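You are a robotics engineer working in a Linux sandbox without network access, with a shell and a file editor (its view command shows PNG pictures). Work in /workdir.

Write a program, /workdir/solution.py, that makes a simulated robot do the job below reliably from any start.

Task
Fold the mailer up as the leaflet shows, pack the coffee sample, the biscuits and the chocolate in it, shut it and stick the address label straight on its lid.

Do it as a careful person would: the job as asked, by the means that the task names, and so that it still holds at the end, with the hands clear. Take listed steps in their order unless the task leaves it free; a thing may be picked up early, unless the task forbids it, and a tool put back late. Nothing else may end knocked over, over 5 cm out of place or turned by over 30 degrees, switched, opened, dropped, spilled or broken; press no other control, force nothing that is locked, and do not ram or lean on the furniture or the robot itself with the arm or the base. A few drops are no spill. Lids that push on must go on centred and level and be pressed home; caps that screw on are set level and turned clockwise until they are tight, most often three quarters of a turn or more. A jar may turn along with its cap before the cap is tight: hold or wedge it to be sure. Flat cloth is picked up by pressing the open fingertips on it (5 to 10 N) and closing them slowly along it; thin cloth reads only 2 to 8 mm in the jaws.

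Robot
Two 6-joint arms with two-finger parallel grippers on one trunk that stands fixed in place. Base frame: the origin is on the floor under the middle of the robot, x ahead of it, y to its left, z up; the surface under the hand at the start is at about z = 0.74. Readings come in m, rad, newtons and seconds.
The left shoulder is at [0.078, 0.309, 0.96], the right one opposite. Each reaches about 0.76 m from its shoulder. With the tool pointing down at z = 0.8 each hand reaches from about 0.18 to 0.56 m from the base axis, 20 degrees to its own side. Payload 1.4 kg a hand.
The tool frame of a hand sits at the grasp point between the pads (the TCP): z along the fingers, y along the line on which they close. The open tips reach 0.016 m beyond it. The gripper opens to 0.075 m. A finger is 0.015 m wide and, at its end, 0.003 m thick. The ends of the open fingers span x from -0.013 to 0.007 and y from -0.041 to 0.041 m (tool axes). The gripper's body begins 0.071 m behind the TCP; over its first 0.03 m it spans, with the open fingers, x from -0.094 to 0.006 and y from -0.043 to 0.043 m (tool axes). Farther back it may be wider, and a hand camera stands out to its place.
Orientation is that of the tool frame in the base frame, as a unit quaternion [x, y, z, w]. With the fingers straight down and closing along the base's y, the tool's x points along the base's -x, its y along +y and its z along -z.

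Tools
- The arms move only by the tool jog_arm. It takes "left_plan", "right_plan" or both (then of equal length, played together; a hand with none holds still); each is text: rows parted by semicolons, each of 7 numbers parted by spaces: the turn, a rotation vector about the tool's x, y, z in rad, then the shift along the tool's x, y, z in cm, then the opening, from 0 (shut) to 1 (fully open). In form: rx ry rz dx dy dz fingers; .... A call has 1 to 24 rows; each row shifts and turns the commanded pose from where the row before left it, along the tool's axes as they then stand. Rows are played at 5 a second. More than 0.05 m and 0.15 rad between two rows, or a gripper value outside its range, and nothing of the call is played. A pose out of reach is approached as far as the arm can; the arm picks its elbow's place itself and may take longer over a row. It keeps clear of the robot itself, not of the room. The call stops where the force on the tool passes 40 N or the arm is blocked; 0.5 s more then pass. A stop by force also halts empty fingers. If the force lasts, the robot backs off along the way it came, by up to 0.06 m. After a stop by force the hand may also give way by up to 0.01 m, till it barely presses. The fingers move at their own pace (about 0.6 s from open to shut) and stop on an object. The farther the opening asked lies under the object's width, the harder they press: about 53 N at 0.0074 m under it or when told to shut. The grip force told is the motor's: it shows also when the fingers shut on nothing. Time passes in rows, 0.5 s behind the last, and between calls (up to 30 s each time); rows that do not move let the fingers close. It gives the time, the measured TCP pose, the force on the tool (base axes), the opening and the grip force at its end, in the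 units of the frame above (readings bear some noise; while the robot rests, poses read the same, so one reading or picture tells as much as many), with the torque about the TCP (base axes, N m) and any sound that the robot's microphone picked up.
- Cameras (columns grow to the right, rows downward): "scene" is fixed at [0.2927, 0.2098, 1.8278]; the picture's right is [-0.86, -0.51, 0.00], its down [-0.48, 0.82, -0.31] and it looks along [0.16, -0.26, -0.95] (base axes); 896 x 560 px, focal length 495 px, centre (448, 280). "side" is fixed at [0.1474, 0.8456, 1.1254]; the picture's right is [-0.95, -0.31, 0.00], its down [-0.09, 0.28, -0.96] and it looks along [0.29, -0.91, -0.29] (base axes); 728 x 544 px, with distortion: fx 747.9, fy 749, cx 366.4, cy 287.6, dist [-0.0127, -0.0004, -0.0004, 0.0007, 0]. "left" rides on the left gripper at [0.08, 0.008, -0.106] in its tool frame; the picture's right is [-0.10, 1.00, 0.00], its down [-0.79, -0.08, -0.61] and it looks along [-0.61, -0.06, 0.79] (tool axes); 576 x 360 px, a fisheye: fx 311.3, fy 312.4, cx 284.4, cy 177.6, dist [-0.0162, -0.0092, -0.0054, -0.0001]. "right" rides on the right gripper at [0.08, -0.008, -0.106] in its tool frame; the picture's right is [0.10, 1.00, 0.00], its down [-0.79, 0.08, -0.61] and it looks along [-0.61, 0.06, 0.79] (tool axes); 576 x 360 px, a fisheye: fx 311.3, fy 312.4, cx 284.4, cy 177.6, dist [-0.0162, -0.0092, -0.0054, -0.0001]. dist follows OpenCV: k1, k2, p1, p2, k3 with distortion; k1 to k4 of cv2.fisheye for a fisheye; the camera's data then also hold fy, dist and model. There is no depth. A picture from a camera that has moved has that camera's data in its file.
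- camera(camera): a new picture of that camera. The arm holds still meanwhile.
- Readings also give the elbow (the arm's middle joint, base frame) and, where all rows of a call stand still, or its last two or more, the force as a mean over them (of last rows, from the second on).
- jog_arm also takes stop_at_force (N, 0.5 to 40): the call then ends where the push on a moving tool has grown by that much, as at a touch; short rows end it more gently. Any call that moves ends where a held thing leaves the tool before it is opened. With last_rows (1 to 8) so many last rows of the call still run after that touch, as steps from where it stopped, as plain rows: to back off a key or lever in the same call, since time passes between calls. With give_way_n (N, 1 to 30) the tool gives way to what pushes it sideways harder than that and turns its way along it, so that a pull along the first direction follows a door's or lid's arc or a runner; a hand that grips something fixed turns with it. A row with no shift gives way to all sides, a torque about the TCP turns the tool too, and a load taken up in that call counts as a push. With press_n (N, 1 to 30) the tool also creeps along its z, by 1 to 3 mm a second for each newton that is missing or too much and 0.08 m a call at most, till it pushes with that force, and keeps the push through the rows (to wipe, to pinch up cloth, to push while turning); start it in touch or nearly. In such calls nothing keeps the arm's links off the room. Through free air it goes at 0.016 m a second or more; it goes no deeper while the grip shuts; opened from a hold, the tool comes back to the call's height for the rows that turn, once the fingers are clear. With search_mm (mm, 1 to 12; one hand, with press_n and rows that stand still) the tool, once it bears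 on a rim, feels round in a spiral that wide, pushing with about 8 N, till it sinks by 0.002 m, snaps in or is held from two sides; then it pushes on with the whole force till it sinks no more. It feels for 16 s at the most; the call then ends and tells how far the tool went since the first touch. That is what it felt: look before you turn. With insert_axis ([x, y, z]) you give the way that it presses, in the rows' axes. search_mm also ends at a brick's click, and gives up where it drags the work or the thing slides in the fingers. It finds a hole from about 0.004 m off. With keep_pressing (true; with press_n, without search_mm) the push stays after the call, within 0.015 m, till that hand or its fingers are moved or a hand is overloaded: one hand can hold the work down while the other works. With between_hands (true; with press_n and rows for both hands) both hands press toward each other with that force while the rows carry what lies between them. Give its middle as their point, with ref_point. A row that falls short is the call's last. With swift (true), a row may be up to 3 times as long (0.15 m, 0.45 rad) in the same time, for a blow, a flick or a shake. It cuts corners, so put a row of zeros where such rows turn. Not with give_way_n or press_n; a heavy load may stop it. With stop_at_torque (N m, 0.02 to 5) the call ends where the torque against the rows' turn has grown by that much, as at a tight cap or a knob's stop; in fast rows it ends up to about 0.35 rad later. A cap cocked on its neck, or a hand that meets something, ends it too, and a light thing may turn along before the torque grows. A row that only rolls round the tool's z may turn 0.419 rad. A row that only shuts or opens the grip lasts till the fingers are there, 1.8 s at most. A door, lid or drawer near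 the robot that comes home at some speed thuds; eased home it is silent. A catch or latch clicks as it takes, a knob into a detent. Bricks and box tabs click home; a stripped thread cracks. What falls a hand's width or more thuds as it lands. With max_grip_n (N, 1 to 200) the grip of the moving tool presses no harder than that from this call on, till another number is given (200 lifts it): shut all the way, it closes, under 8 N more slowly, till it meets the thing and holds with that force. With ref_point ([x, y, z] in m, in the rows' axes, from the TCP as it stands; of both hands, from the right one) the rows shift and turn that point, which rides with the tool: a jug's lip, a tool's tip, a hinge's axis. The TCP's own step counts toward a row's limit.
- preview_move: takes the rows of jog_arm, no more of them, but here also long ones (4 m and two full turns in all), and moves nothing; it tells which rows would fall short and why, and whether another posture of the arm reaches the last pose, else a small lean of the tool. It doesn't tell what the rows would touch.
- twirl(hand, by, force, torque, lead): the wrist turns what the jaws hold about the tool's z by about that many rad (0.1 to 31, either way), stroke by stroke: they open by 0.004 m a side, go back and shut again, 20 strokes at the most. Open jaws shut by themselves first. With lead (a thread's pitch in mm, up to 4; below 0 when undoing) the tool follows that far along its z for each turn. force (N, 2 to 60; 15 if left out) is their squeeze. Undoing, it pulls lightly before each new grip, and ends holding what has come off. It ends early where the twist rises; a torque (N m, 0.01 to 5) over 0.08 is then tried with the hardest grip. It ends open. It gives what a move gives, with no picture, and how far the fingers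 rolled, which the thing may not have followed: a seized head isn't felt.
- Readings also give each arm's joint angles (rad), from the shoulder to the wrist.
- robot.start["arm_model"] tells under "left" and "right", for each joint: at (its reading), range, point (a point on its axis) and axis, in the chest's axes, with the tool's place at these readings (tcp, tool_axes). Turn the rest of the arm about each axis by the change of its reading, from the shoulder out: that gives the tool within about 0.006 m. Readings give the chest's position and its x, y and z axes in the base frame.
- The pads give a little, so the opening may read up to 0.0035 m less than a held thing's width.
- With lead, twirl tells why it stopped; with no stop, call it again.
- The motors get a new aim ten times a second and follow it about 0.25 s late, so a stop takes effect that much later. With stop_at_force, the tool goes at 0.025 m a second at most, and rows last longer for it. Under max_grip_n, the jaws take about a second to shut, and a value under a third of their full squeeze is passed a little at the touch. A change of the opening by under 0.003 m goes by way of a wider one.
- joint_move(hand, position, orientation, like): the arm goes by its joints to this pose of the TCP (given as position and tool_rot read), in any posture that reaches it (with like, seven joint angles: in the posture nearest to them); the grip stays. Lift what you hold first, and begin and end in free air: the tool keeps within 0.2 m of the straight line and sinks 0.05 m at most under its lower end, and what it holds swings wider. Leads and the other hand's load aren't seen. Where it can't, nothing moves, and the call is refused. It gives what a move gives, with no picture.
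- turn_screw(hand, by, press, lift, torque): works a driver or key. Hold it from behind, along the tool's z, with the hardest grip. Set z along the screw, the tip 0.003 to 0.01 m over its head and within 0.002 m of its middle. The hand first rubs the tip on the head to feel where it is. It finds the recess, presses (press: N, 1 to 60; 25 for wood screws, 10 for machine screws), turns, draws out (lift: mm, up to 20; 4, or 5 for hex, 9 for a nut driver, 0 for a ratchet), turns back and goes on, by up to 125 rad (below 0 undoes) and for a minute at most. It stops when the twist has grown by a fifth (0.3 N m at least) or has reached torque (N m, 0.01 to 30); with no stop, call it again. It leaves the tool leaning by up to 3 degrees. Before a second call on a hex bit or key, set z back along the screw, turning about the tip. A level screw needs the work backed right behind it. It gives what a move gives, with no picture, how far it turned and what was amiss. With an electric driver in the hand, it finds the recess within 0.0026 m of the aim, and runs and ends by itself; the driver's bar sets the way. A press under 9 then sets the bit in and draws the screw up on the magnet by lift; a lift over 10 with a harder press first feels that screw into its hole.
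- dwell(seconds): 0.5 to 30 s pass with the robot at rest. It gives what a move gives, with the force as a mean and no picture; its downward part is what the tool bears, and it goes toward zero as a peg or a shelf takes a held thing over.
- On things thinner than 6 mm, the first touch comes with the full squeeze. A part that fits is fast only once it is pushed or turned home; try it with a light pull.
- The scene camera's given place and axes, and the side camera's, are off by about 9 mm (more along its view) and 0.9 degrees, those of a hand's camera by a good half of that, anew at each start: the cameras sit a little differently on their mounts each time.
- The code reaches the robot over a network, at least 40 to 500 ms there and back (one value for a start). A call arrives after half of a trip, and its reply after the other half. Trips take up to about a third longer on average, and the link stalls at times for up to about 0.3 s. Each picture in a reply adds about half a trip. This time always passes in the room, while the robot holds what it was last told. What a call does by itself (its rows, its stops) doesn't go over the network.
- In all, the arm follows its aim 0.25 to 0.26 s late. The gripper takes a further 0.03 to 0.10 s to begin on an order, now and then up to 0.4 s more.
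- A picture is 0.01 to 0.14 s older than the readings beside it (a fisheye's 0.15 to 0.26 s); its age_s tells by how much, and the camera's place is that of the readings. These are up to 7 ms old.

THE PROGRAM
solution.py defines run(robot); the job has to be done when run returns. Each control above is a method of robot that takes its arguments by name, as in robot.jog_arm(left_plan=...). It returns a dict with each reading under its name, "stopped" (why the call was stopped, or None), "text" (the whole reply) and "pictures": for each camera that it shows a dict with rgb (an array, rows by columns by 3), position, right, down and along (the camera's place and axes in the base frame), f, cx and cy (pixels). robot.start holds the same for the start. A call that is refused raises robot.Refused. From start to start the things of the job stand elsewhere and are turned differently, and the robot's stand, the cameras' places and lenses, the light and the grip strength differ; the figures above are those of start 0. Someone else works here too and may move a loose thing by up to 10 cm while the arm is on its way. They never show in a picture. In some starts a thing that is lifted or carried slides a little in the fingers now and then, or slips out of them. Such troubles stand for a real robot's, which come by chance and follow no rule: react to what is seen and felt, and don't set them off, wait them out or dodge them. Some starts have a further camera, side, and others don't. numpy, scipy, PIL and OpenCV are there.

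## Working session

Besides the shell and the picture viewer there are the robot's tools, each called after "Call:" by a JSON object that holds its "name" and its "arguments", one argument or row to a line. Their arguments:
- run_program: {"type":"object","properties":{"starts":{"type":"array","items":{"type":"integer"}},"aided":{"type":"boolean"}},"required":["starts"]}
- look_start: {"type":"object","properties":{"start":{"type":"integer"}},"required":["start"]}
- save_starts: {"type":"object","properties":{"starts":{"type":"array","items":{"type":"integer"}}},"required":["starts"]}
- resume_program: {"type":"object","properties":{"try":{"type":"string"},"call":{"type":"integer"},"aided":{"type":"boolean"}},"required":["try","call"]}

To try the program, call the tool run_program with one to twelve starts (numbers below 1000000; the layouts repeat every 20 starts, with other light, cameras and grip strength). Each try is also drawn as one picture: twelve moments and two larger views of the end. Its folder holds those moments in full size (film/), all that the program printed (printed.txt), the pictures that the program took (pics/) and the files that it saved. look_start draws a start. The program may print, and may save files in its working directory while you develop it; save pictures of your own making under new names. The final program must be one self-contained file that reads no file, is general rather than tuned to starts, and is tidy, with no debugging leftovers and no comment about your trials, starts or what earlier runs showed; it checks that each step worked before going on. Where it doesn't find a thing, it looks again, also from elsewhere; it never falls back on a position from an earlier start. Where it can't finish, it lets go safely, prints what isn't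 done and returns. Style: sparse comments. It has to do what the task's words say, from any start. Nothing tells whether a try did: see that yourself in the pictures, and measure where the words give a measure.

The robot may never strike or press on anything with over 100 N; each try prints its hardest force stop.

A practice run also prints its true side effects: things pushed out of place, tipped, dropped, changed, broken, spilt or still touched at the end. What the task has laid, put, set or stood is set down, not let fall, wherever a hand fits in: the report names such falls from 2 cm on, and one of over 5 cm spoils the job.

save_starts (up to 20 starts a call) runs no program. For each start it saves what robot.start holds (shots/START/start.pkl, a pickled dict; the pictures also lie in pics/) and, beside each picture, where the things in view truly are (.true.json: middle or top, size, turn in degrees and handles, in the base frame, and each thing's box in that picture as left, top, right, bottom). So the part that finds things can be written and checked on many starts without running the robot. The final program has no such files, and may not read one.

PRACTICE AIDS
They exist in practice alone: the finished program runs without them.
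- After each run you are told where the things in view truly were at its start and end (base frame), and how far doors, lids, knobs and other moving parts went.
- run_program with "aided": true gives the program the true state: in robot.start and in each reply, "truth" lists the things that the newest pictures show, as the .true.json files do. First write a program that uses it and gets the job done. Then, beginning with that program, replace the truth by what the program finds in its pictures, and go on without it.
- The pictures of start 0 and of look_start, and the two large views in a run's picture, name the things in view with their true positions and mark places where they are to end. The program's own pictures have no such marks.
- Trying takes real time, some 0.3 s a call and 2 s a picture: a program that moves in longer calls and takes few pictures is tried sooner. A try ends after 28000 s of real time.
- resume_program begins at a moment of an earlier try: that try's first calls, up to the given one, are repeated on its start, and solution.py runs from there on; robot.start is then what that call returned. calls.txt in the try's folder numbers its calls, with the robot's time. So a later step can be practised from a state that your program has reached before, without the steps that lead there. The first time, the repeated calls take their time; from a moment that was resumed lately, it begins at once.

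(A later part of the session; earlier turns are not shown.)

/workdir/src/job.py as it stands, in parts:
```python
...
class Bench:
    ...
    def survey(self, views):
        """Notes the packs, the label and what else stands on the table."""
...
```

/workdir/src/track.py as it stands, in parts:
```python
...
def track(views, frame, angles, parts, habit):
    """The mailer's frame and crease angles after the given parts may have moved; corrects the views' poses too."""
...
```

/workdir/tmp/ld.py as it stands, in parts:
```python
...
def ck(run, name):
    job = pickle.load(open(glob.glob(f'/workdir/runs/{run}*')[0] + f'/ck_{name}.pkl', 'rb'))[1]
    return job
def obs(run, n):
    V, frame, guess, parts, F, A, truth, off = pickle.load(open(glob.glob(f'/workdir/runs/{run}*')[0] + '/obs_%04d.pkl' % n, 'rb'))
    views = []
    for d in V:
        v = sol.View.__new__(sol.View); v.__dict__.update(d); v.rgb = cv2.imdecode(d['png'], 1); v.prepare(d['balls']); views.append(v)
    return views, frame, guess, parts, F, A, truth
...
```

```bash
cd /workdir; grep -h "CHECKPOINT" runs/084_start30/dbg.txt | cut -c1-150; grep -c " see (" runs/084_start30/dbg.txt; head -22 src/core.py; cat src/head.txt; env | grep -i "thread\|OMP"; cd tmp; python3 - <<'E'
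from ld import *
import time, cProfile, pstats
ns=[int(f[-8:-4]) for f in sorted(glob.glob('/workdir/runs/084_start30/obs_*.pkl'))][::8]
pr=cProfile.Profile(); t=time.time(); pr.enable()
for n in ns:
    views, frame, guess, parts, F, A, truth = obs("084_start30",n)
    track(views,frame,guess,parts,0)
pr.disable(); print(len(ns),time.time()-t)
pstats.Stats(pr).sort_stats('cumtime').print_stats(22)
E
```

```text
[44] CHECKPOINT cal t=79 real=176 pics=14 {'prev': 26, 'jog_': 37, 'came': 23} cpu 31
[108] CHECKPOINT fold_back_ear_left_left t=156 real=361 pics=30 {'prev': 54, 'jog_': 109, 'came': 62, 'dwel': 2} cpu 53
[259] CHECKPOINT fold_back t=335 real=768 pics=52 {'prev': 118, 'jog_': 323, 'came': 113, 'dwel': 8} cpu 87
[454] CHECKPOINT fold_front_right t=607 real=1380 pics=84 {'prev': 212, 'jog_': 549, 'came': 179, 'dwel': 16} cpu 169
[572] CHECKPOINT fold_side_left t=785 real=1937 pics=102 {'prev': 281, 'jog_': 698, 'came': 218, 'dwel': 16} cpu 247
[666] CHECKPOINT fold_side_right t=901 real=2205 pics=117 {'prev': 317, 'jog_': 802, 'came': 248, 'dwel': 16} cpu 276
[948] CHECKPOINT pack t=1189 real=2733 pics=167 {'prev': 367, 'jog_': 1011, 'came': 337, 'dwel': 16} cpu 326
[1086] CHECKPOINT bend_tuck_left t=1358 real=3097 pics=186 {'prev': 428, 'jog_': 1139, 'came': 371, 'dwel': 20} cpu 365
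[1140] CHECKPOINT close t=1440 real=3247 pics=198 {'prev': 445, 'jog_': 1181, 'came': 388, 'dwel': 26} cpu 387
[1296] CHECKPOINT stick_label_left t=1646 real=3537 pics=216 {'prev': 479, 'jog_': 1327, 'came': 412, 'dwel': 29} cpu 425
65
import contextlib
import copy
import itertools
import re
from dataclasses import dataclass, replace

import numpy as np
import cv2
from scipy.spatial.distance import cdist
from scipy.spatial.transform import Rotation as Rot

HANDS = ("left", "right")
UP = np.array([0.0, 0.0, 1.0])
DOWN = np.diag([-1.0, 1.0, -1.0])


def vec(*a):
    return np.array(a, float)


def unit(v):
    return np.asarray(v, float) / np.linalg.norm(v)
"""Folds a mailer from its flat blank, packs it, shuts it and sticks the address label on its lid.

The blank first serves as a target to calibrate the arms and cameras. Each stage is then rehearsed on a model of
the card, the table and the arms to find a way that has room, carried out, and checked by sight.
"""
8 8.801886796951294
         1886238 function calls (1886228 primitive calls) in 8.800 seconds

   Ordered by: cumulative time
   List reduced from 338 to 22 due to restriction <22>

   ncalls  tottime  percall  cumtime  percall filename:lineno(function)
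        8    0.001    0.000    7.852    0.982 solution.py:590(track)
      574    0.243    0.000    6.886    0.012 solution.py:513(card_edges)
      363    0.000    0.000    5.457    0.015 {built-in method builtins.max}
      154    0.001    0.000    5.455    0.035 solution.py:613(<lambda>)
      154    0.011    0.000    5.454    0.035 solution.py:558(agreement)
      574    2.594    0.005    4.326    0.008 solution.py:263(cast)
       16    0.000    0.000    1.905    0.119 solution.py:592(refine)
       16    0.000    0.000    1.903    0.119 solution.py:540(fit_card)
       16    0.013    0.001    1.903    0.119 solution.py:388(fit_edges)
    76976    1.598    0.000    1.598    0.000 {method 'reduce' of 'numpy.ufunc' objects}
     1148    0.835    0.001    1.548    0.001 solution.py:373(find_steps)
       48    0.001    0.000    1.519    0.032 solution.py:542(match)
    31570    0.015    0.000    1.260    0.000 {method 'all' of 'numpy.ndarray' objects}
        8    0.001    0.000    0.947    0.118 /workdir/tmp/ld.py:10(obs)
       22    0.000    0.000    0.800    0.036 solution.py:2509(dev_prepare)
       22    0.114    0.005    0.800    0.036 solution.py:316(prepare)
        8    0.001    0.000    0.489    0.061 solution.py:505(find_mailer)
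        8    0.060    0.008    0.481    0.060 solution.py:353(match)
     3375    0.005    0.000    0.407    0.000 solution.py:160(project)
      763    0.013    0.000    0.358    0.000 solution.py:546(misses)
     6393    0.218    0.000    0.356    0.000 solution.py:147(pixels)
```

```bash
cd /workdir/tmp; cat > prof.py <<'E'
import sys, time, numpy, cv2
if sys.argv[1]=='cv': cv2.setNumThreads(1)
from ld import *
ns=[int(f[-8:-4]) for f in sorted(glob.glob('/workdir/runs/084_start30/obs_*.pkl'))][::8]
t=time.time(); c=time.process_time()
for n in ns:
    views, frame, guess, parts, F, A, truth = obs("084_start30",n)
    track(views,frame,guess,parts,0)
job=ck("084_start30","cal"); job.rig.covers=[]; t1=time.time(); job.survey(views); print('survey',time.time()-t1)
print(sys.argv[1],time.time()-t,time.process_time()-c, cv2.getNumThreads())
E
python3 prof.py none; python3 prof.py cv; OMP_NUM_THREADS=1 python3 prof.py cv; sed -n '/^def cast/,/^$/p' ../src/model.py
```

```text
survey 0.5887463092803955
none 8.630719900131226 8.533724577 2
survey 0.5833723545074463
cv 8.543069124221802 8.436129919 1
survey 0.5779180526733398
cv 8.390886068344116 8.292694803 1
def cast(placed, origin, rays):
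    """Distance to, and index of, the first panel that each ray meets (-1 for none)."""
    depth, first = np.full(len(rays), np.inf), np.full(len(rays), -1)
    for k, (T, (_, _, _, pts)) in enumerate(zip(placed, PANELS.values())):
        o, d = apply(inv(T), origin), rays @ T[:3, :3]
        edge = np.roll(pts, -1, 0) - pts
        out = np.c_[edge[:, 1], -edge[:, 0]]
        for z in (-HALF, 0, HALF):
            t = (z - o[2]) / np.where(np.abs(d[:, 2]) < 1e-9, 1e-9, d[:, 2])
            hit = (t > 0) & (t < depth) & ((o[:2] + t[:, None] * d[:, :2]) @ out.T <= (pts * out).sum(1)).all(1)
            depth[hit], first[hit] = t[hit], k
    return depth, first
```

Call:
{"name": "run_program", "arguments": {
  "starts": [40,54,45,42,52,56,59,48,58,51,53,47],
  "aided": true
}}

```text
start 40: the program ran to its end; ended at 1455 s after 1361 calls; force stops 0; side effects: none; picture: runs/085_start40/film.png
truly, at the start (base frame, m): mailer middle [0.339, -0.143, 0.741], turned -95.0 degrees; coffee sample middle [0.573, 0.112, 0.756], turned 2.0 degrees; mailer inside top [0.343, -0.143, 0.743], turned -95.0 degrees; biscuits middle [0.581, 0.207, 0.756], turned -7.0 degrees; chocolate middle [0.577, 0.299, 0.756], turned 1.0 degrees; address label middle [0.425, -0.49, 0.815], turned -104.0 degrees; mailer front wall middle [0.245, -0.134, 0.741], turned to 0.0 degrees (shut 90.0, open 0.0); mailer right front ear middle [0.236, -0.25, 0.741], turned to -0.0 degrees (shut 90.0, open 0.0); mailer right outer wall middle [0.327, -0.271, 0.741], turned to -0.0 degrees (shut 90.0, open 0.0); mailer back wall middle [0.433, -0.152, 0.741], turned to -0.0 degrees (shut 90.0, open 0.0); mailer left front ear middle [0.257, -0.019, 0.741], turned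 to -0.0 degrees (shut 90.0, open 0.0); mailer right wall top middle [0.324, -0.31, 0.741], turned to 0.0 degrees (shut 90.0, open 0.0); mailer left outer wall middle [0.351, -0.014, 0.741], turned to -0.0 degrees (shut 90.0, open 0.0); mailer right back ear middle [0.421, -0.267, 0.741], turned to 0.0 degrees (shut 90.0, open 0.0); green t-shirt middle [0.503, 0.483, 0.784]; mailer right inner wall middle [0.32, -0.348, 0.741], turned to 0.0 degrees (shut 90.0, open 0.0)
truly, at the end (base frame, m): mailer middle [0.372, -0.045, 0.741], turned -95.0 degrees; coffee sample middle [0.376, -0.047, 0.751], turned -92.0 degrees; mailer inside top [0.376, -0.045, 0.743], turned -95.0 degrees; biscuits middle [0.372, -0.044, 0.768], turned -92.0 degrees; address label middle [0.377, -0.049, 0.812], turned -95.0 degrees; label feeder middle [0.464, -0.5, 0.777], turned -104.0 degrees; green t-shirt middle [0.503, 0.483, 0.783]; mailer right wall top middle [0.364, -0.135, 0.813], turned to 80.3 degrees (shut 90.0, open 0.0); mailer right front ear middle [0.332, -0.132, 0.775], turned to 89.5 degrees (shut 90.0, open 0.0); mailer right outer wall middle [0.364, -0.138, 0.777], turned to 89.7 degrees (shut 90.0, open 0.0); mailer right inner wall middle [0.365, -0.131, 0.779], turned to 99.1 degrees (shut 90.0, open 0.0); mailer right lid wing middle [0.368, -0.125, 0.784], turned to 95.2 degrees (shut 90.0, open 0.0); mailer right back ear middle [0.397, -0.138, 0.776], turned to 89.5 degrees (shut 90.0, open 0.0); mailer lid middle [0.374, -0.045, 0.81], turned to 92.9 degrees (shut 90.0, open 0.0); mailer left wall top middle [0.38, 0.045, 0.813], turned to 80.1 degrees (shut 90.0, open 0.0); mailer front wall middle [0.314, -0.04, 0.777], turned to 91.1 degrees (shut 90.0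, open 0.0)
truly, parts that move: mailer front wall turns from 90 (shut) to 0 (open) degrees: 0 at the start, 0 to 161.7 on the way, 91.1 at the end; mailer right front ear turns from 90 (shut) to 0 (open) degrees: -0 at the start, -78.9 to 158.3 on the way, 89.5 at the end; mailer right outer wall turns from 90 (shut) to 0 (open) degrees: -0 at the start, -0.8 to 90.3 on the way, 89.7 at the end; mailer back wall turns from 90 (shut) to 0 (open) degrees: -0 at the start, -0.1 to 92.3 on the way, 89.4 at the end; mailer left front ear turns from 90 (shut) to 0 (open) degrees: -0 at the start, -78.9 to 154.6 on the way, 89.5 at the end; mailer right wall top turns from 90 (shut) to 0 (open) degrees: 0 at the start, 0 to 87.1 on the way, 80.3 at the end; mailer left outer wall turns from 90 (shut) to 0 (open) degrees: -0 at the start, -0 to 90.3 on the way, 89.7 at the end; mailer right back ear turns from 90 (shut) to 0 (open) degrees: 0 at the start, 0 to 172 on the way, 89.5 at the end

start 54: the program ran to its end; ended at 1735 s after 1654 calls; force stops 0; side effects: none; picture: runs/085_start54/film.png
truly, at the start (base frame, m): mailer middle [0.398, -0.143, 0.741], turned -81.0 degrees; coffee sample middle [0.58, 0.14, 0.756], turned 4.0 degrees; mailer inside top [0.401, -0.143, 0.743], turned -81.0 degrees; biscuits middle [0.583, 0.235, 0.756], turned -5.0 degrees; chocolate middle [0.575, 0.327, 0.756], turned 3.0 degrees; address label middle [0.495, -0.467, 0.815], turned -77.0 degrees; mailer front wall middle [0.305, -0.159, 0.741], turned to 0.0 degrees (shut 90.0, open 0.0); mailer right front ear middle [0.325, -0.273, 0.741], turned to -0.0 degrees (shut 90.0, open 0.0); mailer right outer wall middle [0.419, -0.271, 0.741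], turned to -0.0 degrees (shut 90.0, open 0.0); mailer right wall top middle [0.425, -0.309, 0.741], turned to 0.0 degrees (shut 90.0, open 0.0); mailer left front ear middle [0.287, -0.044, 0.741], turned to -0.0 degrees (shut 90.0, open 0.0); mailer back wall middle [0.491, -0.128, 0.741], turned to -0.0 degrees (shut 90.0, open 0.0); mailer right back ear middle [0.508, -0.243, 0.741], turned to 0.0 degrees (shut 90.0, open 0.0); mailer right inner wall middle [0.431, -0.347, 0.741], turned to 0.0 degrees (shut 90.0, open 0.0); mailer left outer wall middle [0.376, -0.016, 0.741], turned to -0.0 degrees (shut 90.0, open 0.0); green t-shirt middle [0.503, 0.533, 0.784]
truly, at the end (base frame, m): mailer middle [0.4, 0.109, 0.741], turned -109.0 degrees; coffee sample middle [0.407, 0.122, 0.751], turned -107.0 degrees; mailer inside top [0.404, 0.108, 0.743], turned -109.0 degrees; biscuits middle [0.406, 0.104, 0.768], turned -104.0 degrees; chocolate middle [0.409, 0.108, 0.784], turned -106.0 degrees; address label middle [0.495, -0.467, 0.815], turned -77.0 degrees; mailer tuck flap middle [0.342, 0.129, 0.87], turned to 51.7 degrees (shut 90.0, open 0.0); mailer left wall top middle [0.429, 0.194, 0.813], turned to 80.0 degrees (shut 90.0, open 0.0); mailer left lid wing middle [0.427, 0.183, 0.824], turned to 98.0 degrees (shut 90.0, open 0.0); mailer left front ear middle [0.399, 0.205, 0.775], turned to 89.5 degrees (shut 90.0, open 0.0); green t-shirt middle [0.503, 0.533, 0.784]; mailer left outer wall middle [0.43, 0.198, 0.777], turned to 89.7 degrees (shut 90.0, open 0.0); label feeder middle [0.535, -0.458, 0.777], turned -77.0 degrees; mailer left inner wall middle [0.428, 0.191, 0.779], turned to 99.3 degrees (shut 90.0, open 0.0); mailer front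 wall middle [0.345, 0.128, 0.777], turned to 91.1 degrees (shut 90.0, open 0.0); mailer left back ear middle [0.462, 0.183, 0.777], turned to 89.6 degrees (shut 90.0, open 0.0)
truly, parts that move: mailer front wall turns from 90 (shut) to 0 (open) degrees: 0 at the start, 0 to 161.7 on the way, 91.1 at the end; mailer right front ear turns from 90 (shut) to 0 (open) degrees: -0 at the start, -78.8 to 159.5 on the way, 89.5 at the end; mailer right outer wall turns from 90 (shut) to 0 (open) degrees: -0 at the start, -0 to 90.3 on the way, 89.7 at the end; mailer right wall top turns from 90 (shut) to 0 (open) degrees: 0 at the start, 0 to 86.4 on the way, 82.9 at the end; mailer left front ear turns from 90 (shut) to 0 (open) degrees: -0 at the start, -78.8 to 162.3 on the way, 89.5 at the end; mailer back wall turns from 90 (shut) to 0 (open) degrees: -0 at the start, -0.2 to 92.3 on the way, 86.5 at the end; mailer right back ear turns from 90 (shut) to 0 (open) degrees: 0 at the start, 0 to 172 on the way, 89.7 at the end; mailer right inner wall turns from 90 (shut) to 0 (open) degrees: 0 at the start, 0 to 107.2 on the way, 96.5 at the end
CRASH

start 45: the program ran to its end; ended at 1936 s after 1668 calls; force stops 0; side effects: none; picture: runs/085_start45/film.png
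truly, at the start (base frame, m): mailer middle [0.358, -0.097, 0.741], turned -55.0 degrees; coffee sample middle [0.616, 0.315, 0.756], turned 92.0 degrees; mailer inside top [0.361, -0.094, 0.743], turned -55.0 degrees; biscuits middle [0.521, 0.322, 0.756], turned 83.0 degrees; chocolate middle [0.429, 0.319, 0.756], turned 91.0 degrees; address label middle [0.428, -0.431, 0.815], turned -99.0 degrees; mailer front wall middle [0.281, -0.151, 0.741], turned to 0.0 degrees (shut 90.0, open 0.0); mailer right front ear middle [0.35, -0.246, 0.741], turned to -0.0 degrees (shut 90.0, open 0.0); mailer left front ear middle [0.215, -0.056, 0.741], turned to -0.0 degrees (shut 90.0, open 0.0); mailer right outer wall middle [0.433, -0.202, 0.741], turned to -0.0 degrees (shut 90.0, open 0.0); mailer left outer wall middle [0.283, 0.008, 0.741], turned to -0.0 degrees (shut 90.0, open 0.0); mailer back wall middle [0.435, -0.042, 0.741], turned to -0.0 degrees (shut 90.0, open 0.0); green t-shirt middle [0.452, 0.533, 0.784]; mailer right wall top middle [0.455, -0.233, 0.741], turned to 0.0 degrees (shut 90.0, open 0.0); mailer left wall top middle [0.261, 0.04, 0.741], turned to 0.0 degrees (shut 90.0, open 0.0); mailer right back ear middle [0.501, -0.137, 0.741], turned to 0.0 degrees (shut 90.0, open 0.0)
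truly, at the end (base frame, m): mailer middle [0.378, -0.034, 0.741], turned -96.0 degrees; coffee sample middle [0.378, -0.035, 0.783], turned -95.0 degrees; mailer inside top [0.382, -0.034, 0.743], turned -96.0 degrees; biscuits middle [0.378, -0.032, 0.751], turned -99.0 degrees; chocolate middle [0.379, -0.031, 0.767], turned -95.0 degrees; address label middle [0.388, -0.037, 0.812], turned -98.0 degrees; label feeder middle [0.468, -0.438, 0.777], turned -99.0 degrees; green t-shirt middle [0.452, 0.533, 0.784]; mailer right wall top middle [0.369, -0.124, 0.813], turned to 79.9 degrees (shut 90.0, open 0.0); gift goods board middle [0.521, 0.318, 0.744], turned 88.0 degrees; mailer right front ear middle [0.337, -0.121, 0.775], turned to 89.5 degrees (shut 90.0, open 0.0); mailer right outer wall middle [0.369, -0.127, 0.777], turned to 89.7 degrees (shut 90.0, open 0.0); mailer right inner wall middle [0.369, -0.12, 0.779], turned to 99.4 degrees (shut 90.0, open 0.0); mailer right lid wing middle [0.374, -0.111, 0.784], turned to 101.6 degrees (shut 90.0, open 0.0); mailer right back ear middle [0.402, -0.127, 0.776], turned to 89.5 degrees (shut 90.0, open 0.0); mailer left wall top middle [0.387, 0.056, 0.813], turned to 84.7 degrees (shut 90.0, open 0.0)
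truly, parts that move: mailer front wall turns from 90 (shut) to 0 (open) degrees: 0 at the start, 0 to 161.6 on the way, 91.1 at the end; mailer right front ear turns from 90 (shut) to 0 (open) degrees: -0 at the start, -78.8 to 160.3 on the way, 89.5 at the end; mailer left front ear turns from 90 (shut) to 0 (open) degrees: -0 at the start, -78.8 to 163.3 on the way, 89.5 at the end; mailer right outer wall turns from 90 (shut) to 0 (open) degrees: -0 at the start, -0 to 90.4 on the way, 89.7 at the end; mailer left outer wall turns from 90 (shut) to 0 (open) degrees: -0 at the start, -4.2 to 90.3 on the way, 89.6 at the end; mailer back wall turns from 90 (shut) to 0 (open) degrees: -0 at the start, -0 to 92.3 on the way, 89.4 at the end; mailer right wall top turns from 90 (shut) to 0 (open) degrees: 0 at the start, 0 to 88.9 on the way, 79.9 at the end; mailer left wall top turns from 90 (shut) to 0 (open) degrees: 0 at the start, -1.6 to 98.6 on the way, 84.7 at the end

start 42: the program ran to its end; ended at 1732 s after 1780 calls; force stops 0; side effects: gift label is still touched; picture: runs/085_start42/film.png
truly, at the start (base frame, m): mailer middle [0.31, -0.223, 0.741], turned -116.0 degrees; coffee sample middle [0.422, 0.21, 0.756], turned -101.0 degrees; mailer inside top [0.314, -0.225, 0.743], turned -116.0 degrees; biscuits middle [0.513, 0.182, 0.756], turned -110.0 degrees; chocolate middle [0.603, 0.166, 0.756], turned -102.0 degrees; address label middle [0.403, -0.541, 0.815], turned -65.0 degrees; mailer back wall middle [0.395, -0.265, 0.741], turned to -0.0 degrees (shut 90.0, open 0.0); mailer right back ear middle [0.342, -0.369, 0.741], turned to 0.0 degrees (shut 90.0, open 0.0); mailer left back ear middle [0.445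, -0.16, 0.741], turned to 0.0 degrees (shut 90.0, open 0.0); mailer lid middle [0.478, -0.306, 0.741], turned to -0.0 degrees (shut 90.0, open 0.0); mailer right outer wall middle [0.253, -0.339, 0.741], turned to -0.0 degrees (shut 90.0, open 0.0); mailer left outer wall middle [0.367, -0.108, 0.741], turned to -0.0 degrees (shut 90.0, open 0.0); mailer front wall middle [0.225, -0.182, 0.741], turned to 0.0 degrees (shut 90.0, open 0.0); green t-shirt middle [0.453, 0.433, 0.784]; mailer right lid wing middle [0.431, -0.403, 0.741], turned to 0.0 degrees (shut 90.0, open 0.0); mailer right wall top middle [0.236, -0.374, 0.741], turned to 0.0 degrees (shut 90.0, open 0.0)
truly, at the end (base frame, m): mailer middle [0.358, -0.016, 0.741], turned -85.0 degrees; mailer inside top [0.362, -0.016, 0.743], turned -85.0 degrees; biscuits middle [0.356, -0.012, 0.768], turned 98.0 degrees; chocolate middle [0.355, -0.004, 0.784], turned 96.0 degrees; address label middle [0.26, -0.437, 0.949], turned 69.0 degrees; green t-shirt middle [0.453, 0.433, 0.784]; label feeder middle [0.44, -0.524, 0.777], turned -65.0 degrees; mailer right wall top middle [0.367, -0.106, 0.812], turned to 93.8 degrees (shut 90.0, open 0.0); mailer right outer wall middle [0.367, -0.109, 0.777], turned to 89.6 degrees (shut 90.0, open 0.0); mailer right inner wall middle [0.366, -0.102, 0.777], turned to 85.6 degrees (shut 90.0, open 0.0); mailer right lid wing middle [0.369, -0.093, 0.784], turned to 99.3 degrees (shut 90.0, open 0.0); mailer right back ear middle [0.4, -0.103, 0.776], turned to 89.5 degrees (shut 90.0, open 0.0); mailer left wall top middle [0.35, 0.074, 0.813], turned to 83.3 degrees (shut 90.0, open 0.0); mailer left outer wall middle [0.349, 0.077, 0.777], turned to 89.6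 degrees (shut 90.0, open 0.0); mailer left front ear middle [0.318, 0.07, 0.775], turned to 89.5 degrees (shut 90.0, open 0.0); mailer left inner wall middle [0.35, 0.07, 0.778], turned to 96.1 degrees (shut 90.0, open 0.0)
truly, parts that move: mailer back wall turns from 90 (shut) to 0 (open) degrees: -0 at the start, -0.4 to 92.3 on the way, 89.4 at the end; mailer right back ear turns from 90 (shut) to 0 (open) degrees: 0 at the start, 0 to 172 on the way, 89.5 at the end; mailer left back ear turns from 90 (shut) to 0 (open) degrees: 0 at the start, 0 to 172 on the way, 89.5 at the end; mailer lid turns from 90 (shut) to 0 (open) degrees: -0 at the start, -2.5 to 98.4 on the way, 92.9 at the end; mailer right outer wall turns from 90 (shut) to 0 (open) degrees: -0 at the start, -0 to 90.4 on the way, 89.6 at the end; mailer left outer wall turns from 90 (shut) to 0 (open) degrees: -0 at the start, -0.1 to 90.3 on the way, 89.6 at the end; mailer front wall turns from 90 (shut) to 0 (open) degrees: 0 at the start, 0 to 161.5 on the way, 91.1 at the end; mailer right lid wing turns from 90 (shut) to 0 (open) degrees: 0 at the start, 0 to 172 on the way, 99.3 at the end
CRASH

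start 52: the program ran to its end; ended at 1678 s after 1826 calls; force stops 0; side effects: none; picture: runs/085_start52/film.png
truly, at the start (base frame, m): mailer middle [0.44, -0.053, 0.741], turned -86.0 degrees; coffee sample middle [0.405, 0.312, 0.756], turned -105.0 degrees; mailer inside top [0.444, -0.053, 0.743], turned -86.0 degrees; biscuits middle [0.494, 0.278, 0.756], turned -114.0 degrees; chocolate middle [0.583, 0.256, 0.756], turned -106.0 degrees; address label middle [0.558, -0.413, 0.815], turned -123.0 degrees; mailer right inner wall middle [0.454, -0.259, 0.741], turned to 0.0 degrees (shut 90.0, open 0.0); green t-shirt middle [0.552, 0.533, 0.784]; mailer right front ear middle [0.355, -0.175, 0.741], turned to -0.0 degrees (shut 90.0, open 0.0); label feeder middle [0.592, -0.436, 0.777], turned -123.0 degrees; mailer right wall top middle [0.451, -0.22, 0.741], turned to 0.0 degrees (shut 90.0, open 0.0); gift goods board middle [0.495, 0.282, 0.744], turned -109.0 degrees; mailer right outer wall middle [0.448, -0.182, 0.741], turned to -0.0 degrees (shut 90.0, open 0.0)
truly, at the end (base frame, m): mailer middle [0.367, -0.038, 0.741], turned -97.0 degrees; coffee sample middle [0.369, -0.038, 0.751], turned 85.0 degrees; mailer inside top [0.371, -0.039, 0.743], turned -97.0 degrees; biscuits middle [0.371, -0.034, 0.768], turned 82.0 degrees; chocolate middle [0.378, -0.039, 0.784], turned 84.0 degrees; address label middle [0.375, -0.04, 0.813], turned -96.0 degrees; mailer right wall top middle [0.357, -0.128, 0.813], turned to 76.5 degrees (shut 90.0, open 0.0); gift goods board middle [0.496, 0.282, 0.744], turned -109.0 degrees; mailer right outer wall middle [0.356, -0.131, 0.777], turned to 89.7 degrees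 (shut 90.0, open 0.0); mailer right front ear middle [0.325, -0.124, 0.775], turned to 89.6 degrees (shut 90.0, open 0.0); mailer right inner wall middle [0.357, -0.124, 0.779], turned to 102.7 degrees (shut 90.0, open 0.0); green t-shirt middle [0.552, 0.533, 0.784]; mailer right back ear middle [0.39, -0.132, 0.776], turned to 89.6 degrees (shut 90.0, open 0.0); mailer right lid wing middle [0.363, -0.116, 0.784], turned to 100.4 degrees (shut 90.0, open 0.0); label feeder middle [0.592, -0.436, 0.777], turned -123.0 degrees; mailer left wall top middle [0.378, 0.051, 0.813], turned to 79.3 degrees (shut 90.0, open 0.0)
truly, parts that move: mailer right inner wall turns from 90 (shut) to 0 (open) degrees: 0 at the start, -0.1 to 111.6 on the way, 102.7 at the end; mailer right front ear turns from 90 (shut) to 0 (open) degrees: -0 at the start, -78.8 to 150.6 on the way, 89.6 at the end; mailer right wall top turns from 90 (shut) to 0 (open) degrees: 0 at the start, 0 to 80.3 on the way, 76.5 at the end; mailer right outer wall turns from 90 (shut) to 0 (open) degrees: -0 at the start, -0.5 to 90.5 on the way, 89.7 at the end; mailer left inner wall turns from 90 (shut) to 0 (open) degrees: 0 at the start, 0 to 110.9 on the way, 100 at the end; mailer left wall top turns from 90 (shut) to 0 (open) degrees: 0 at the start, 0 to 84.7 on the way, 79.3 at the end; mailer left front ear turns from 90 (shut) to 0 (open) degrees: -0 at the start, -78.8 to 159.5 on the way, 89.5 at the end; mailer left outer wall turns from 90 (shut) to 0 (open) degrees: -0 at the start, -0.7 to 90.5 on the way, 89.7 at the end

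start 56: the program ran to its end; ended at 1843 s after 1808 calls; force stops 0; side effects: none; picture: runs/085_start56/film.png
truly, at the start (base frame, m): mailer middle [0.439, -0.052, 0.741], turned -69.0 degrees; coffee sample middle [0.438, 0.303, 0.756], turned -91.0 degrees; mailer inside top [0.443, -0.051, 0.743], turned -69.0 degrees; biscuits middle [0.532, 0.291, 0.756], turned -100.0 degrees; chocolate middle [0.625, 0.291, 0.756], turned -92.0 degrees; address label middle [0.488, -0.376, 0.815], turned -94.0 degrees; mailer front wall middle [0.351, -0.086, 0.741], turned to 0.0 degrees (shut 90.0, open 0.0); mailer right front ear middle [0.394, -0.194, 0.741], turned to -0.0 degrees (shut 90.0, open 0.0); mailer left front ear middle [0.31, 0.023, 0.741], turned to -0.0 degrees (shut 90.0, open 0.0); mailer right outer wall middle [0.486, -0.172, 0.741], turned to -0.0 degrees (shut 90.0, open 0.0); mailer left outer wall middle [0.392, 0.068, 0.741], turned to -0.0 degrees (shut 90.0, open 0.0); mailer right wall top middle [0.5, -0.209, 0.741], turned to 0.0 degrees (shut 90.0, open 0.0); mailer left wall top middle [0.378, 0.104, 0.741], turned to 0.0 degrees (shut 90.0, open 0.0); green t-shirt middle [0.553, 0.583, 0.784]; mailer back wall middle [0.527, -0.018, 0.741], turned to -0.0 degrees (shut 90.0, open 0.0); mailer right inner wall middle [0.514, -0.244, 0.741], turned to 0.0 degrees (shut 90.0, open 0.0)
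truly, at the end (base frame, m): mailer middle [0.383, -0.032, 0.741], turned -95.0 degrees; coffee sample middle [0.384, -0.031, 0.751], turned 87.0 degrees; mailer inside top [0.387, -0.032, 0.743], turned -95.0 degrees; biscuits middle [0.383, -0.026, 0.768], turned 85.0 degrees; chocolate middle [0.39, -0.028, 0.784], turned 85.0 degrees; address label middle [0.632, -0.356, 0.74], turned -94.0 degrees; label feeder middle [0.528, -0.378, 0.777], turned -94.0 degrees; mailer right wall top middle [0.375, -0.122, 0.813], turned to 86.2 degrees (shut 90.0, open 0.0); mailer right front ear middle [0.343, -0.119, 0.775], turned to 89.5 degrees (shut 90.0, open 0.0); mailer right outer wall middle [0.375, -0.125, 0.777], turned to 89.6 degrees (shut 90.0, open 0.0); mailer right inner wall middle [0.376, -0.118, 0.778], turned to 93.2 degrees (shut 90.0, open 0.0); mailer right lid wing middle [0.379, -0.112, 0.784], turned to 92.8 degrees (shut 90.0, open 0.0); mailer right back ear middle [0.408, -0.124, 0.776], turned to 89.5 degrees (shut 90.0, open 0.0); gift goods board middle [0.534, 0.295, 0.744], turned -95.0 degrees; green t-shirt middle [0.553, 0.583, 0.784]; mailer left wall top middle [0.39, 0.058, 0.813], turned to 80.3 degrees (shut 90.0, open 0.0)
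truly, parts that move: mailer front wall turns from 90 (shut) to 0 (open) degrees: 0 at the start, 0 to 161.5 on the way, 91.1 at the end; mailer right front ear turns from 90 (shut) to 0 (open) degrees: -0 at the start, -78.5 to 156.9 on the way, 89.5 at the end; mailer left front ear turns from 90 (shut) to 0 (open) degrees: -0 at the start, -78.5 to 159.4 on the way, 89.5 at the end; mailer right outer wall turns from 90 (shut) to 0 (open) degrees: -0 at the start, -1.4 to 90.3 on the way, 89.6 at the end; mailer left outer wall turns from 90 (shut) to 0 (open) degrees: -0 at the start, -0 to 90.3 on the way, 89.7 at the end; mailer right wall top turns from 90 (shut) to 0 (open) degrees: 0 at the start, -0.3 to 92.3 on the way, 86.2 at the end; mailer left wall top turns from 90 (shut) to 0 (open) degrees: 0 at the start, -0.1 to 89.5 on the way, 80.3 at the end; mailer back wall turns from 90 (shut) to 0 (open) degrees: -0 at the start, -0.5 to 92.3 on the way, 89.4 at the end
CRASH

start 59: the program ran to its end; ended at 1616 s after 1873 calls; force stops 1, the hardest at 40 N; side effects: none; picture: runs/085_start59/film.png
truly, at the start (base frame, m): mailer middle [0.437, 0.015, 0.741], turned -65.0 degrees; coffee sample middle [0.433, 0.36, 0.756], turned -76.0 degrees; mailer inside top [0.44, 0.017, 0.743], turned -65.0 degrees; biscuits middle [0.528, 0.373, 0.756], turned -85.0 degrees; chocolate middle [0.617, 0.397, 0.756], turned -77.0 degrees; address label middle [0.506, -0.313, 0.815], turned -104.0 degrees; mailer front wall middle [0.352, -0.026, 0.741], turned to 0.0 degrees (shut 90.0, open 0.0); mailer left front ear middle [0.303, 0.08, 0.741], turned to -0.0 degrees (shut 90.0, open 0.0); mailer right front ear middle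 [0.403, -0.13, 0.741], turned to -0.0 degrees (shut 90.0, open 0.0); green t-shirt middle [0.553, 0.633, 0.784]; mailer left outer wall middle [0.381, 0.131, 0.741], turned to -0.0 degrees (shut 90.0, open 0.0); mailer right outer wall middle [0.492, -0.102, 0.741], turned to -0.0 degrees (shut 90.0, open 0.0); mailer left wall top middle [0.365, 0.166, 0.741], turned to 0.0 degrees (shut 90.0, open 0.0); mailer right wall top middle [0.509, -0.137, 0.741], turned to 0.0 degrees (shut 90.0, open 0.0); mailer left inner wall middle [0.348, 0.201, 0.741], turned to 0.0 degrees (shut 90.0, open 0.0); gift goods board middle [0.527, 0.377, 0.744], turned -80.0 degrees
truly, at the end (base frame, m): mailer middle [0.364, -0.03, 0.741], turned -93.0 degrees; coffee sample middle [0.36, -0.031, 0.751], turned 89.0 degrees; mailer inside top [0.368, -0.03, 0.743], turned -93.0 degrees; biscuits middle [0.358, -0.028, 0.768], turned 89.0 degrees; chocolate middle [0.362, -0.029, 0.784], turned 88.0 degrees; address label middle [0.32, -0.385, 0.74], turned -83.0 degrees; mailer right wall top middle [0.36, -0.12, 0.813], turned to 84.2 degrees (shut 90.0, open 0.0); gift goods board middle [0.527, 0.377, 0.744], turned -80.0 degrees; mailer right front ear middle [0.328, -0.118, 0.775], turned to 89.5 degrees (shut 90.0, open 0.0); mailer right outer wall middle [0.36, -0.123, 0.777], turned to 89.6 degrees (shut 90.0, open 0.0); label feeder middle [0.546, -0.324, 0.777], turned -104.0 degrees; mailer right inner wall middle [0.36, -0.116, 0.778], turned to 95.1 degrees (shut 90.0, open 0.0); mailer right lid wing middle [0.364, -0.109, 0.784], turned to 95.5 degrees (shut 90.0, open 0.0); mailer right back ear middle [0.393, -0.121, 0.776], turned to 89.5 degrees (shut 90.0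, open 0.0); mailer left wall top middle [0.368, 0.06, 0.813], turned to 85.7 degrees (shut 90.0, open 0.0); green t-shirt middle [0.553, 0.633, 0.784]
truly, parts that move: mailer front wall turns from 90 (shut) to 0 (open) degrees: 0 at the start, 0 to 162 on the way, 91.1 at the end; mailer left front ear turns from 90 (shut) to 0 (open) degrees: -0 at the start, -78.9 to 165.2 on the way, 89.5 at the end; mailer right front ear turns from 90 (shut) to 0 (open) degrees: -0 at the start, -78.9 to 158.9 on the way, 89.5 at the end; mailer left outer wall turns from 90 (shut) to 0 (open) degrees: -0 at the start, -0.9 to 90.3 on the way, 89.6 at the end; mailer right outer wall turns from 90 (shut) to 0 (open) degrees: -0 at the start, -0 to 90.4 on the way, 89.6 at the end; mailer left wall top turns from 90 (shut) to 0 (open) degrees: 0 at the start, -0.1 to 98.4 on the way, 85.7 at the end; mailer right wall top turns from 90 (shut) to 0 (open) degrees: 0 at the start, 0 to 91 on the way, 84.2 at the end; mailer left inner wall turns from 90 (shut) to 0 (open) degrees: 0 at the start, 0 to 109.9 on the way, 93.7 at the end
CRASH

start 48: the program ran to its end; ended at 1360 s after 1473 calls; force stops 1, the hardest at 40 N; side effects: none; picture: runs/085_start48/film.png
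truly, at the start (base frame, m): mailer middle [0.344, -0.008, 0.741], turned -109.0 degrees; coffee sample middle [0.327, 0.375, 0.756], turned -90.0 degrees; mailer inside top [0.348, -0.009, 0.743], turned -109.0 degrees; biscuits middle [0.421, 0.364, 0.756], turned -99.0 degrees; chocolate middle [0.513, 0.365, 0.756], turned -91.0 degrees; address label middle [0.43, -0.347, 0.815], turned -95.0 degrees; mailer right front ear middle [0.219, -0.088, 0.741], turned to -0.0 degrees (shut 90.0, open 0.0); mailer right outer wall middle [0.303, -0.13, 0.741], turned to -0.0 degrees (shut 90.0, open 0.0); mailer left front ear middle [0.293, 0.132, 0.741], turned to -0.0 degrees (shut 90.0, open 0.0); mailer left inner wall middle [0.41, 0.188, 0.741], turned to 0.0 degrees (shut 90.0, open 0.0); mailer front wall middle [0.255, 0.022, 0.741], turned to 0.0 degrees (shut 90.0, open 0.0); mailer right wall top middle [0.291, -0.167, 0.741], turned to 0.0 degrees (shut 90.0, open 0.0); mailer left wall top middle [0.398, 0.151, 0.741], turned to 0.0 degrees (shut 90.0, open 0.0); mailer left outer wall middle [0.386, 0.114, 0.741], turned to -0.0 degrees (shut 90.0, open 0.0); mailer right inner wall middle [0.279, -0.203, 0.741], turned to 0.0 degrees (shut 90.0, open 0.0); gift goods board middle [0.421, 0.368, 0.744], turned -94.0 degrees
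truly, at the end (base frame, m): mailer middle [0.336, -0.053, 0.741], turned -83.0 degrees; coffee sample middle [0.337, -0.049, 0.751], turned 94.0 degrees; mailer inside top [0.339, -0.053, 0.743], turned -83.0 degrees; biscuits middle [0.337, -0.045, 0.768], turned 97.0 degrees; chocolate middle [0.339, -0.049, 0.784], turned 97.0 degrees; address label middle [0.345, -0.056, 0.813], turned -85.0 degrees; gift goods board middle [0.422, 0.368, 0.744], turned -94.0 degrees; label feeder middle [0.47, -0.35, 0.777], turned -95.0 degrees; mailer right wall top middle [0.346, -0.143, 0.813], turned to 83.9 degrees (shut 90.0, open 0.0); mailer right front ear middle [0.315, -0.147, 0.775], turned to 89.5 degrees (shut 90.0, open 0.0); mailer right outer wall middle [0.347, -0.146, 0.777], turned to 89.6 degrees (shut 90.0, open 0.0); mailer right inner wall middle [0.346, -0.139, 0.778], turned to 95.5 degrees (shut 90.0, open 0.0); mailer right lid wing middle [0.35, -0.133, 0.784], turned to 93.1 degrees (shut 90.0, open 0.0); green t-shirt middle [0.453, 0.633, 0.784]; mailer right back ear middle [0.38, -0.139, 0.776], turned to 89.5 degrees (shut 90.0, open 0.0); mailer lid middle [0.339, -0.053, 0.81], turned to 94.1 degrees (shut 90.0, open 0.0)
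truly, parts that move: mailer right front ear turns from 90 (shut) to 0 (open) degrees: -0 at the start, -78.8 to 159.5 on the way, 89.5 at the end; mailer right outer wall turns from 90 (shut) to 0 (open) degrees: -0 at the start, -0 to 90.3 on the way, 89.6 at the end; mailer left front ear turns from 90 (shut) to 0 (open) degrees: -0 at the start, -78.8 to 0.2 on the way, -71 at the end; mailer left inner wall turns from 90 (shut) to 0 (open) degrees: 0 at the start, 0 to 109.6 on the way, 97.9 at the end; mailer front wall turns from 90 (shut) to 0 (open) degrees: 0 at the start, 0 to 161.9 on the way, 91.1 at the end; mailer right wall top turns from 90 (shut) to 0 (open) degrees: 0 at the start, 0 to 98.1 on the way, 83.9 at the end; mailer left wall top turns from 90 (shut) to 0 (open) degrees: 0 at the start, 0 to 84.1 on the way, 81.4 at the end; mailer left outer wall turns from 90 (shut) to 0 (open) degrees: -0 at the start, -1.3 to 90.2 on the way, 89.6 at the end

start 58: the program ran to its end; ended at 2171 s after 2292 calls; force stops 3, the hardest at 40 N; side effects: none; picture: runs/085_start58/film.png
truly, at the start (base frame, m): mailer middle [0.405, -0.13, 0.741], turned -111.0 degrees; coffee sample middle [0.736, 0.199, 0.756], turned 79.0 degrees; mailer inside top [0.409, -0.132, 0.743], turned -111.0 degrees; biscuits middle [0.645, 0.228, 0.756], turned 70.0 degrees; chocolate middle [0.554, 0.245, 0.756], turned 78.0 degrees; address label middle [0.475, -0.491, 0.815], turned -107.0 degrees; mailer right outer wall middle [0.359, -0.251, 0.741], turned to -0.0 degrees (shut 90.0, open 0.0); mailer right front ear middle [0.277, -0.206, 0.741], turned to -0.0 degrees (shut 90.0, open 0.0); mailer right wall top middle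 [0.345, -0.287, 0.741], turned to 0.0 degrees (shut 90.0, open 0.0); mailer front wall middle [0.317, -0.097, 0.741], turned to 0.0 degrees (shut 90.0, open 0.0); mailer right inner wall middle [0.332, -0.323, 0.741], turned to 0.0 degrees (shut 90.0, open 0.0); mailer right back ear middle [0.451, -0.272, 0.741], turned to 0.0 degrees (shut 90.0, open 0.0); mailer back wall middle [0.494, -0.164, 0.741], turned to -0.0 degrees (shut 90.0, open 0.0); mailer left front ear middle [0.359, 0.012, 0.741], turned to -0.0 degrees (shut 90.0, open 0.0); mailer left outer wall middle [0.451, -0.01, 0.741], turned to -0.0 degrees (shut 90.0, open 0.0); mailer right lid wing middle [0.542, -0.298, 0.741], turned to 0.0 degrees (shut 90.0, open 0.0)
truly, at the end (base frame, m): mailer middle [0.374, -0.038, 0.741], turned -96.0 degrees; coffee sample middle [0.381, -0.036, 0.783], turned -96.0 degrees; mailer inside top [0.378, -0.038, 0.743], turned -96.0 degrees; biscuits middle [0.377, -0.033, 0.767], turned -96.0 degrees; chocolate middle [0.377, -0.034, 0.751], turned -94.0 degrees; address label middle [0.594, -0.518, 0.815], turned -162.0 degrees; mailer right wall top middle [0.365, -0.128, 0.813], turned to 87.2 degrees (shut 90.0, open 0.0); green t-shirt middle [0.553, 0.483, 0.784]; mailer right outer wall middle [0.365, -0.131, 0.777], turned to 89.6 degrees (shut 90.0, open 0.0); mailer right front ear middle [0.334, -0.124, 0.775], turned to 89.5 degrees (shut 90.0, open 0.0); mailer right inner wall middle [0.366, -0.124, 0.778], turned to 92.2 degrees (shut 90.0, open 0.0); mailer right lid wing middle [0.37, -0.116, 0.784], turned to 98.8 degrees (shut 90.0, open 0.0); mailer right back ear middle [0.398, -0.131, 0.776], turned to 89.5 degrees (shut 90.0, open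 0.0); label feeder middle [0.597, -0.522, 0.777], turned -146.0 degrees; mailer left wall top middle [0.383, 0.052, 0.813], turned to 79.4 degrees (shut 90.0, open 0.0); mailer left front ear middle [0.351, 0.055, 0.775], turned to 89.5 degrees (shut 90.0, open 0.0)
truly, parts that move: mailer right outer wall turns from 90 (shut) to 0 (open) degrees: -0 at the start, -0.3 to 90.3 on the way, 89.6 at the end; mailer right front ear turns from 90 (shut) to 0 (open) degrees: -0 at the start, -78.8 to 158.7 on the way, 89.5 at the end; mailer right wall top turns from 90 (shut) to 0 (open) degrees: 0 at the start, 0 to 98.5 on the way, 87.2 at the end; mailer front wall turns from 90 (shut) to 0 (open) degrees: 0 at the start, 0 to 161.9 on the way, 91.1 at the end; mailer right inner wall turns from 90 (shut) to 0 (open) degrees: 0 at the start, 0 to 109.6 on the way, 92.2 at the end; mailer right back ear turns from 90 (shut) to 0 (open) degrees: 0 at the start, 0 to 172 on the way, 89.5 at the end; mailer back wall turns from 90 (shut) to 0 (open) degrees: -0 at the start, -0.2 to 92.3 on the way, 89.4 at the end; mailer left front ear turns from 90 (shut) to 0 (open) degrees: -0 at the start, -78.8 to 158.5 on the way, 89.5 at the end
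CRASH

start 51: the program ran to its end; ended at 1413 s after 1484 calls; force stops 0; side effects: none; picture: runs/085_start51/film.png
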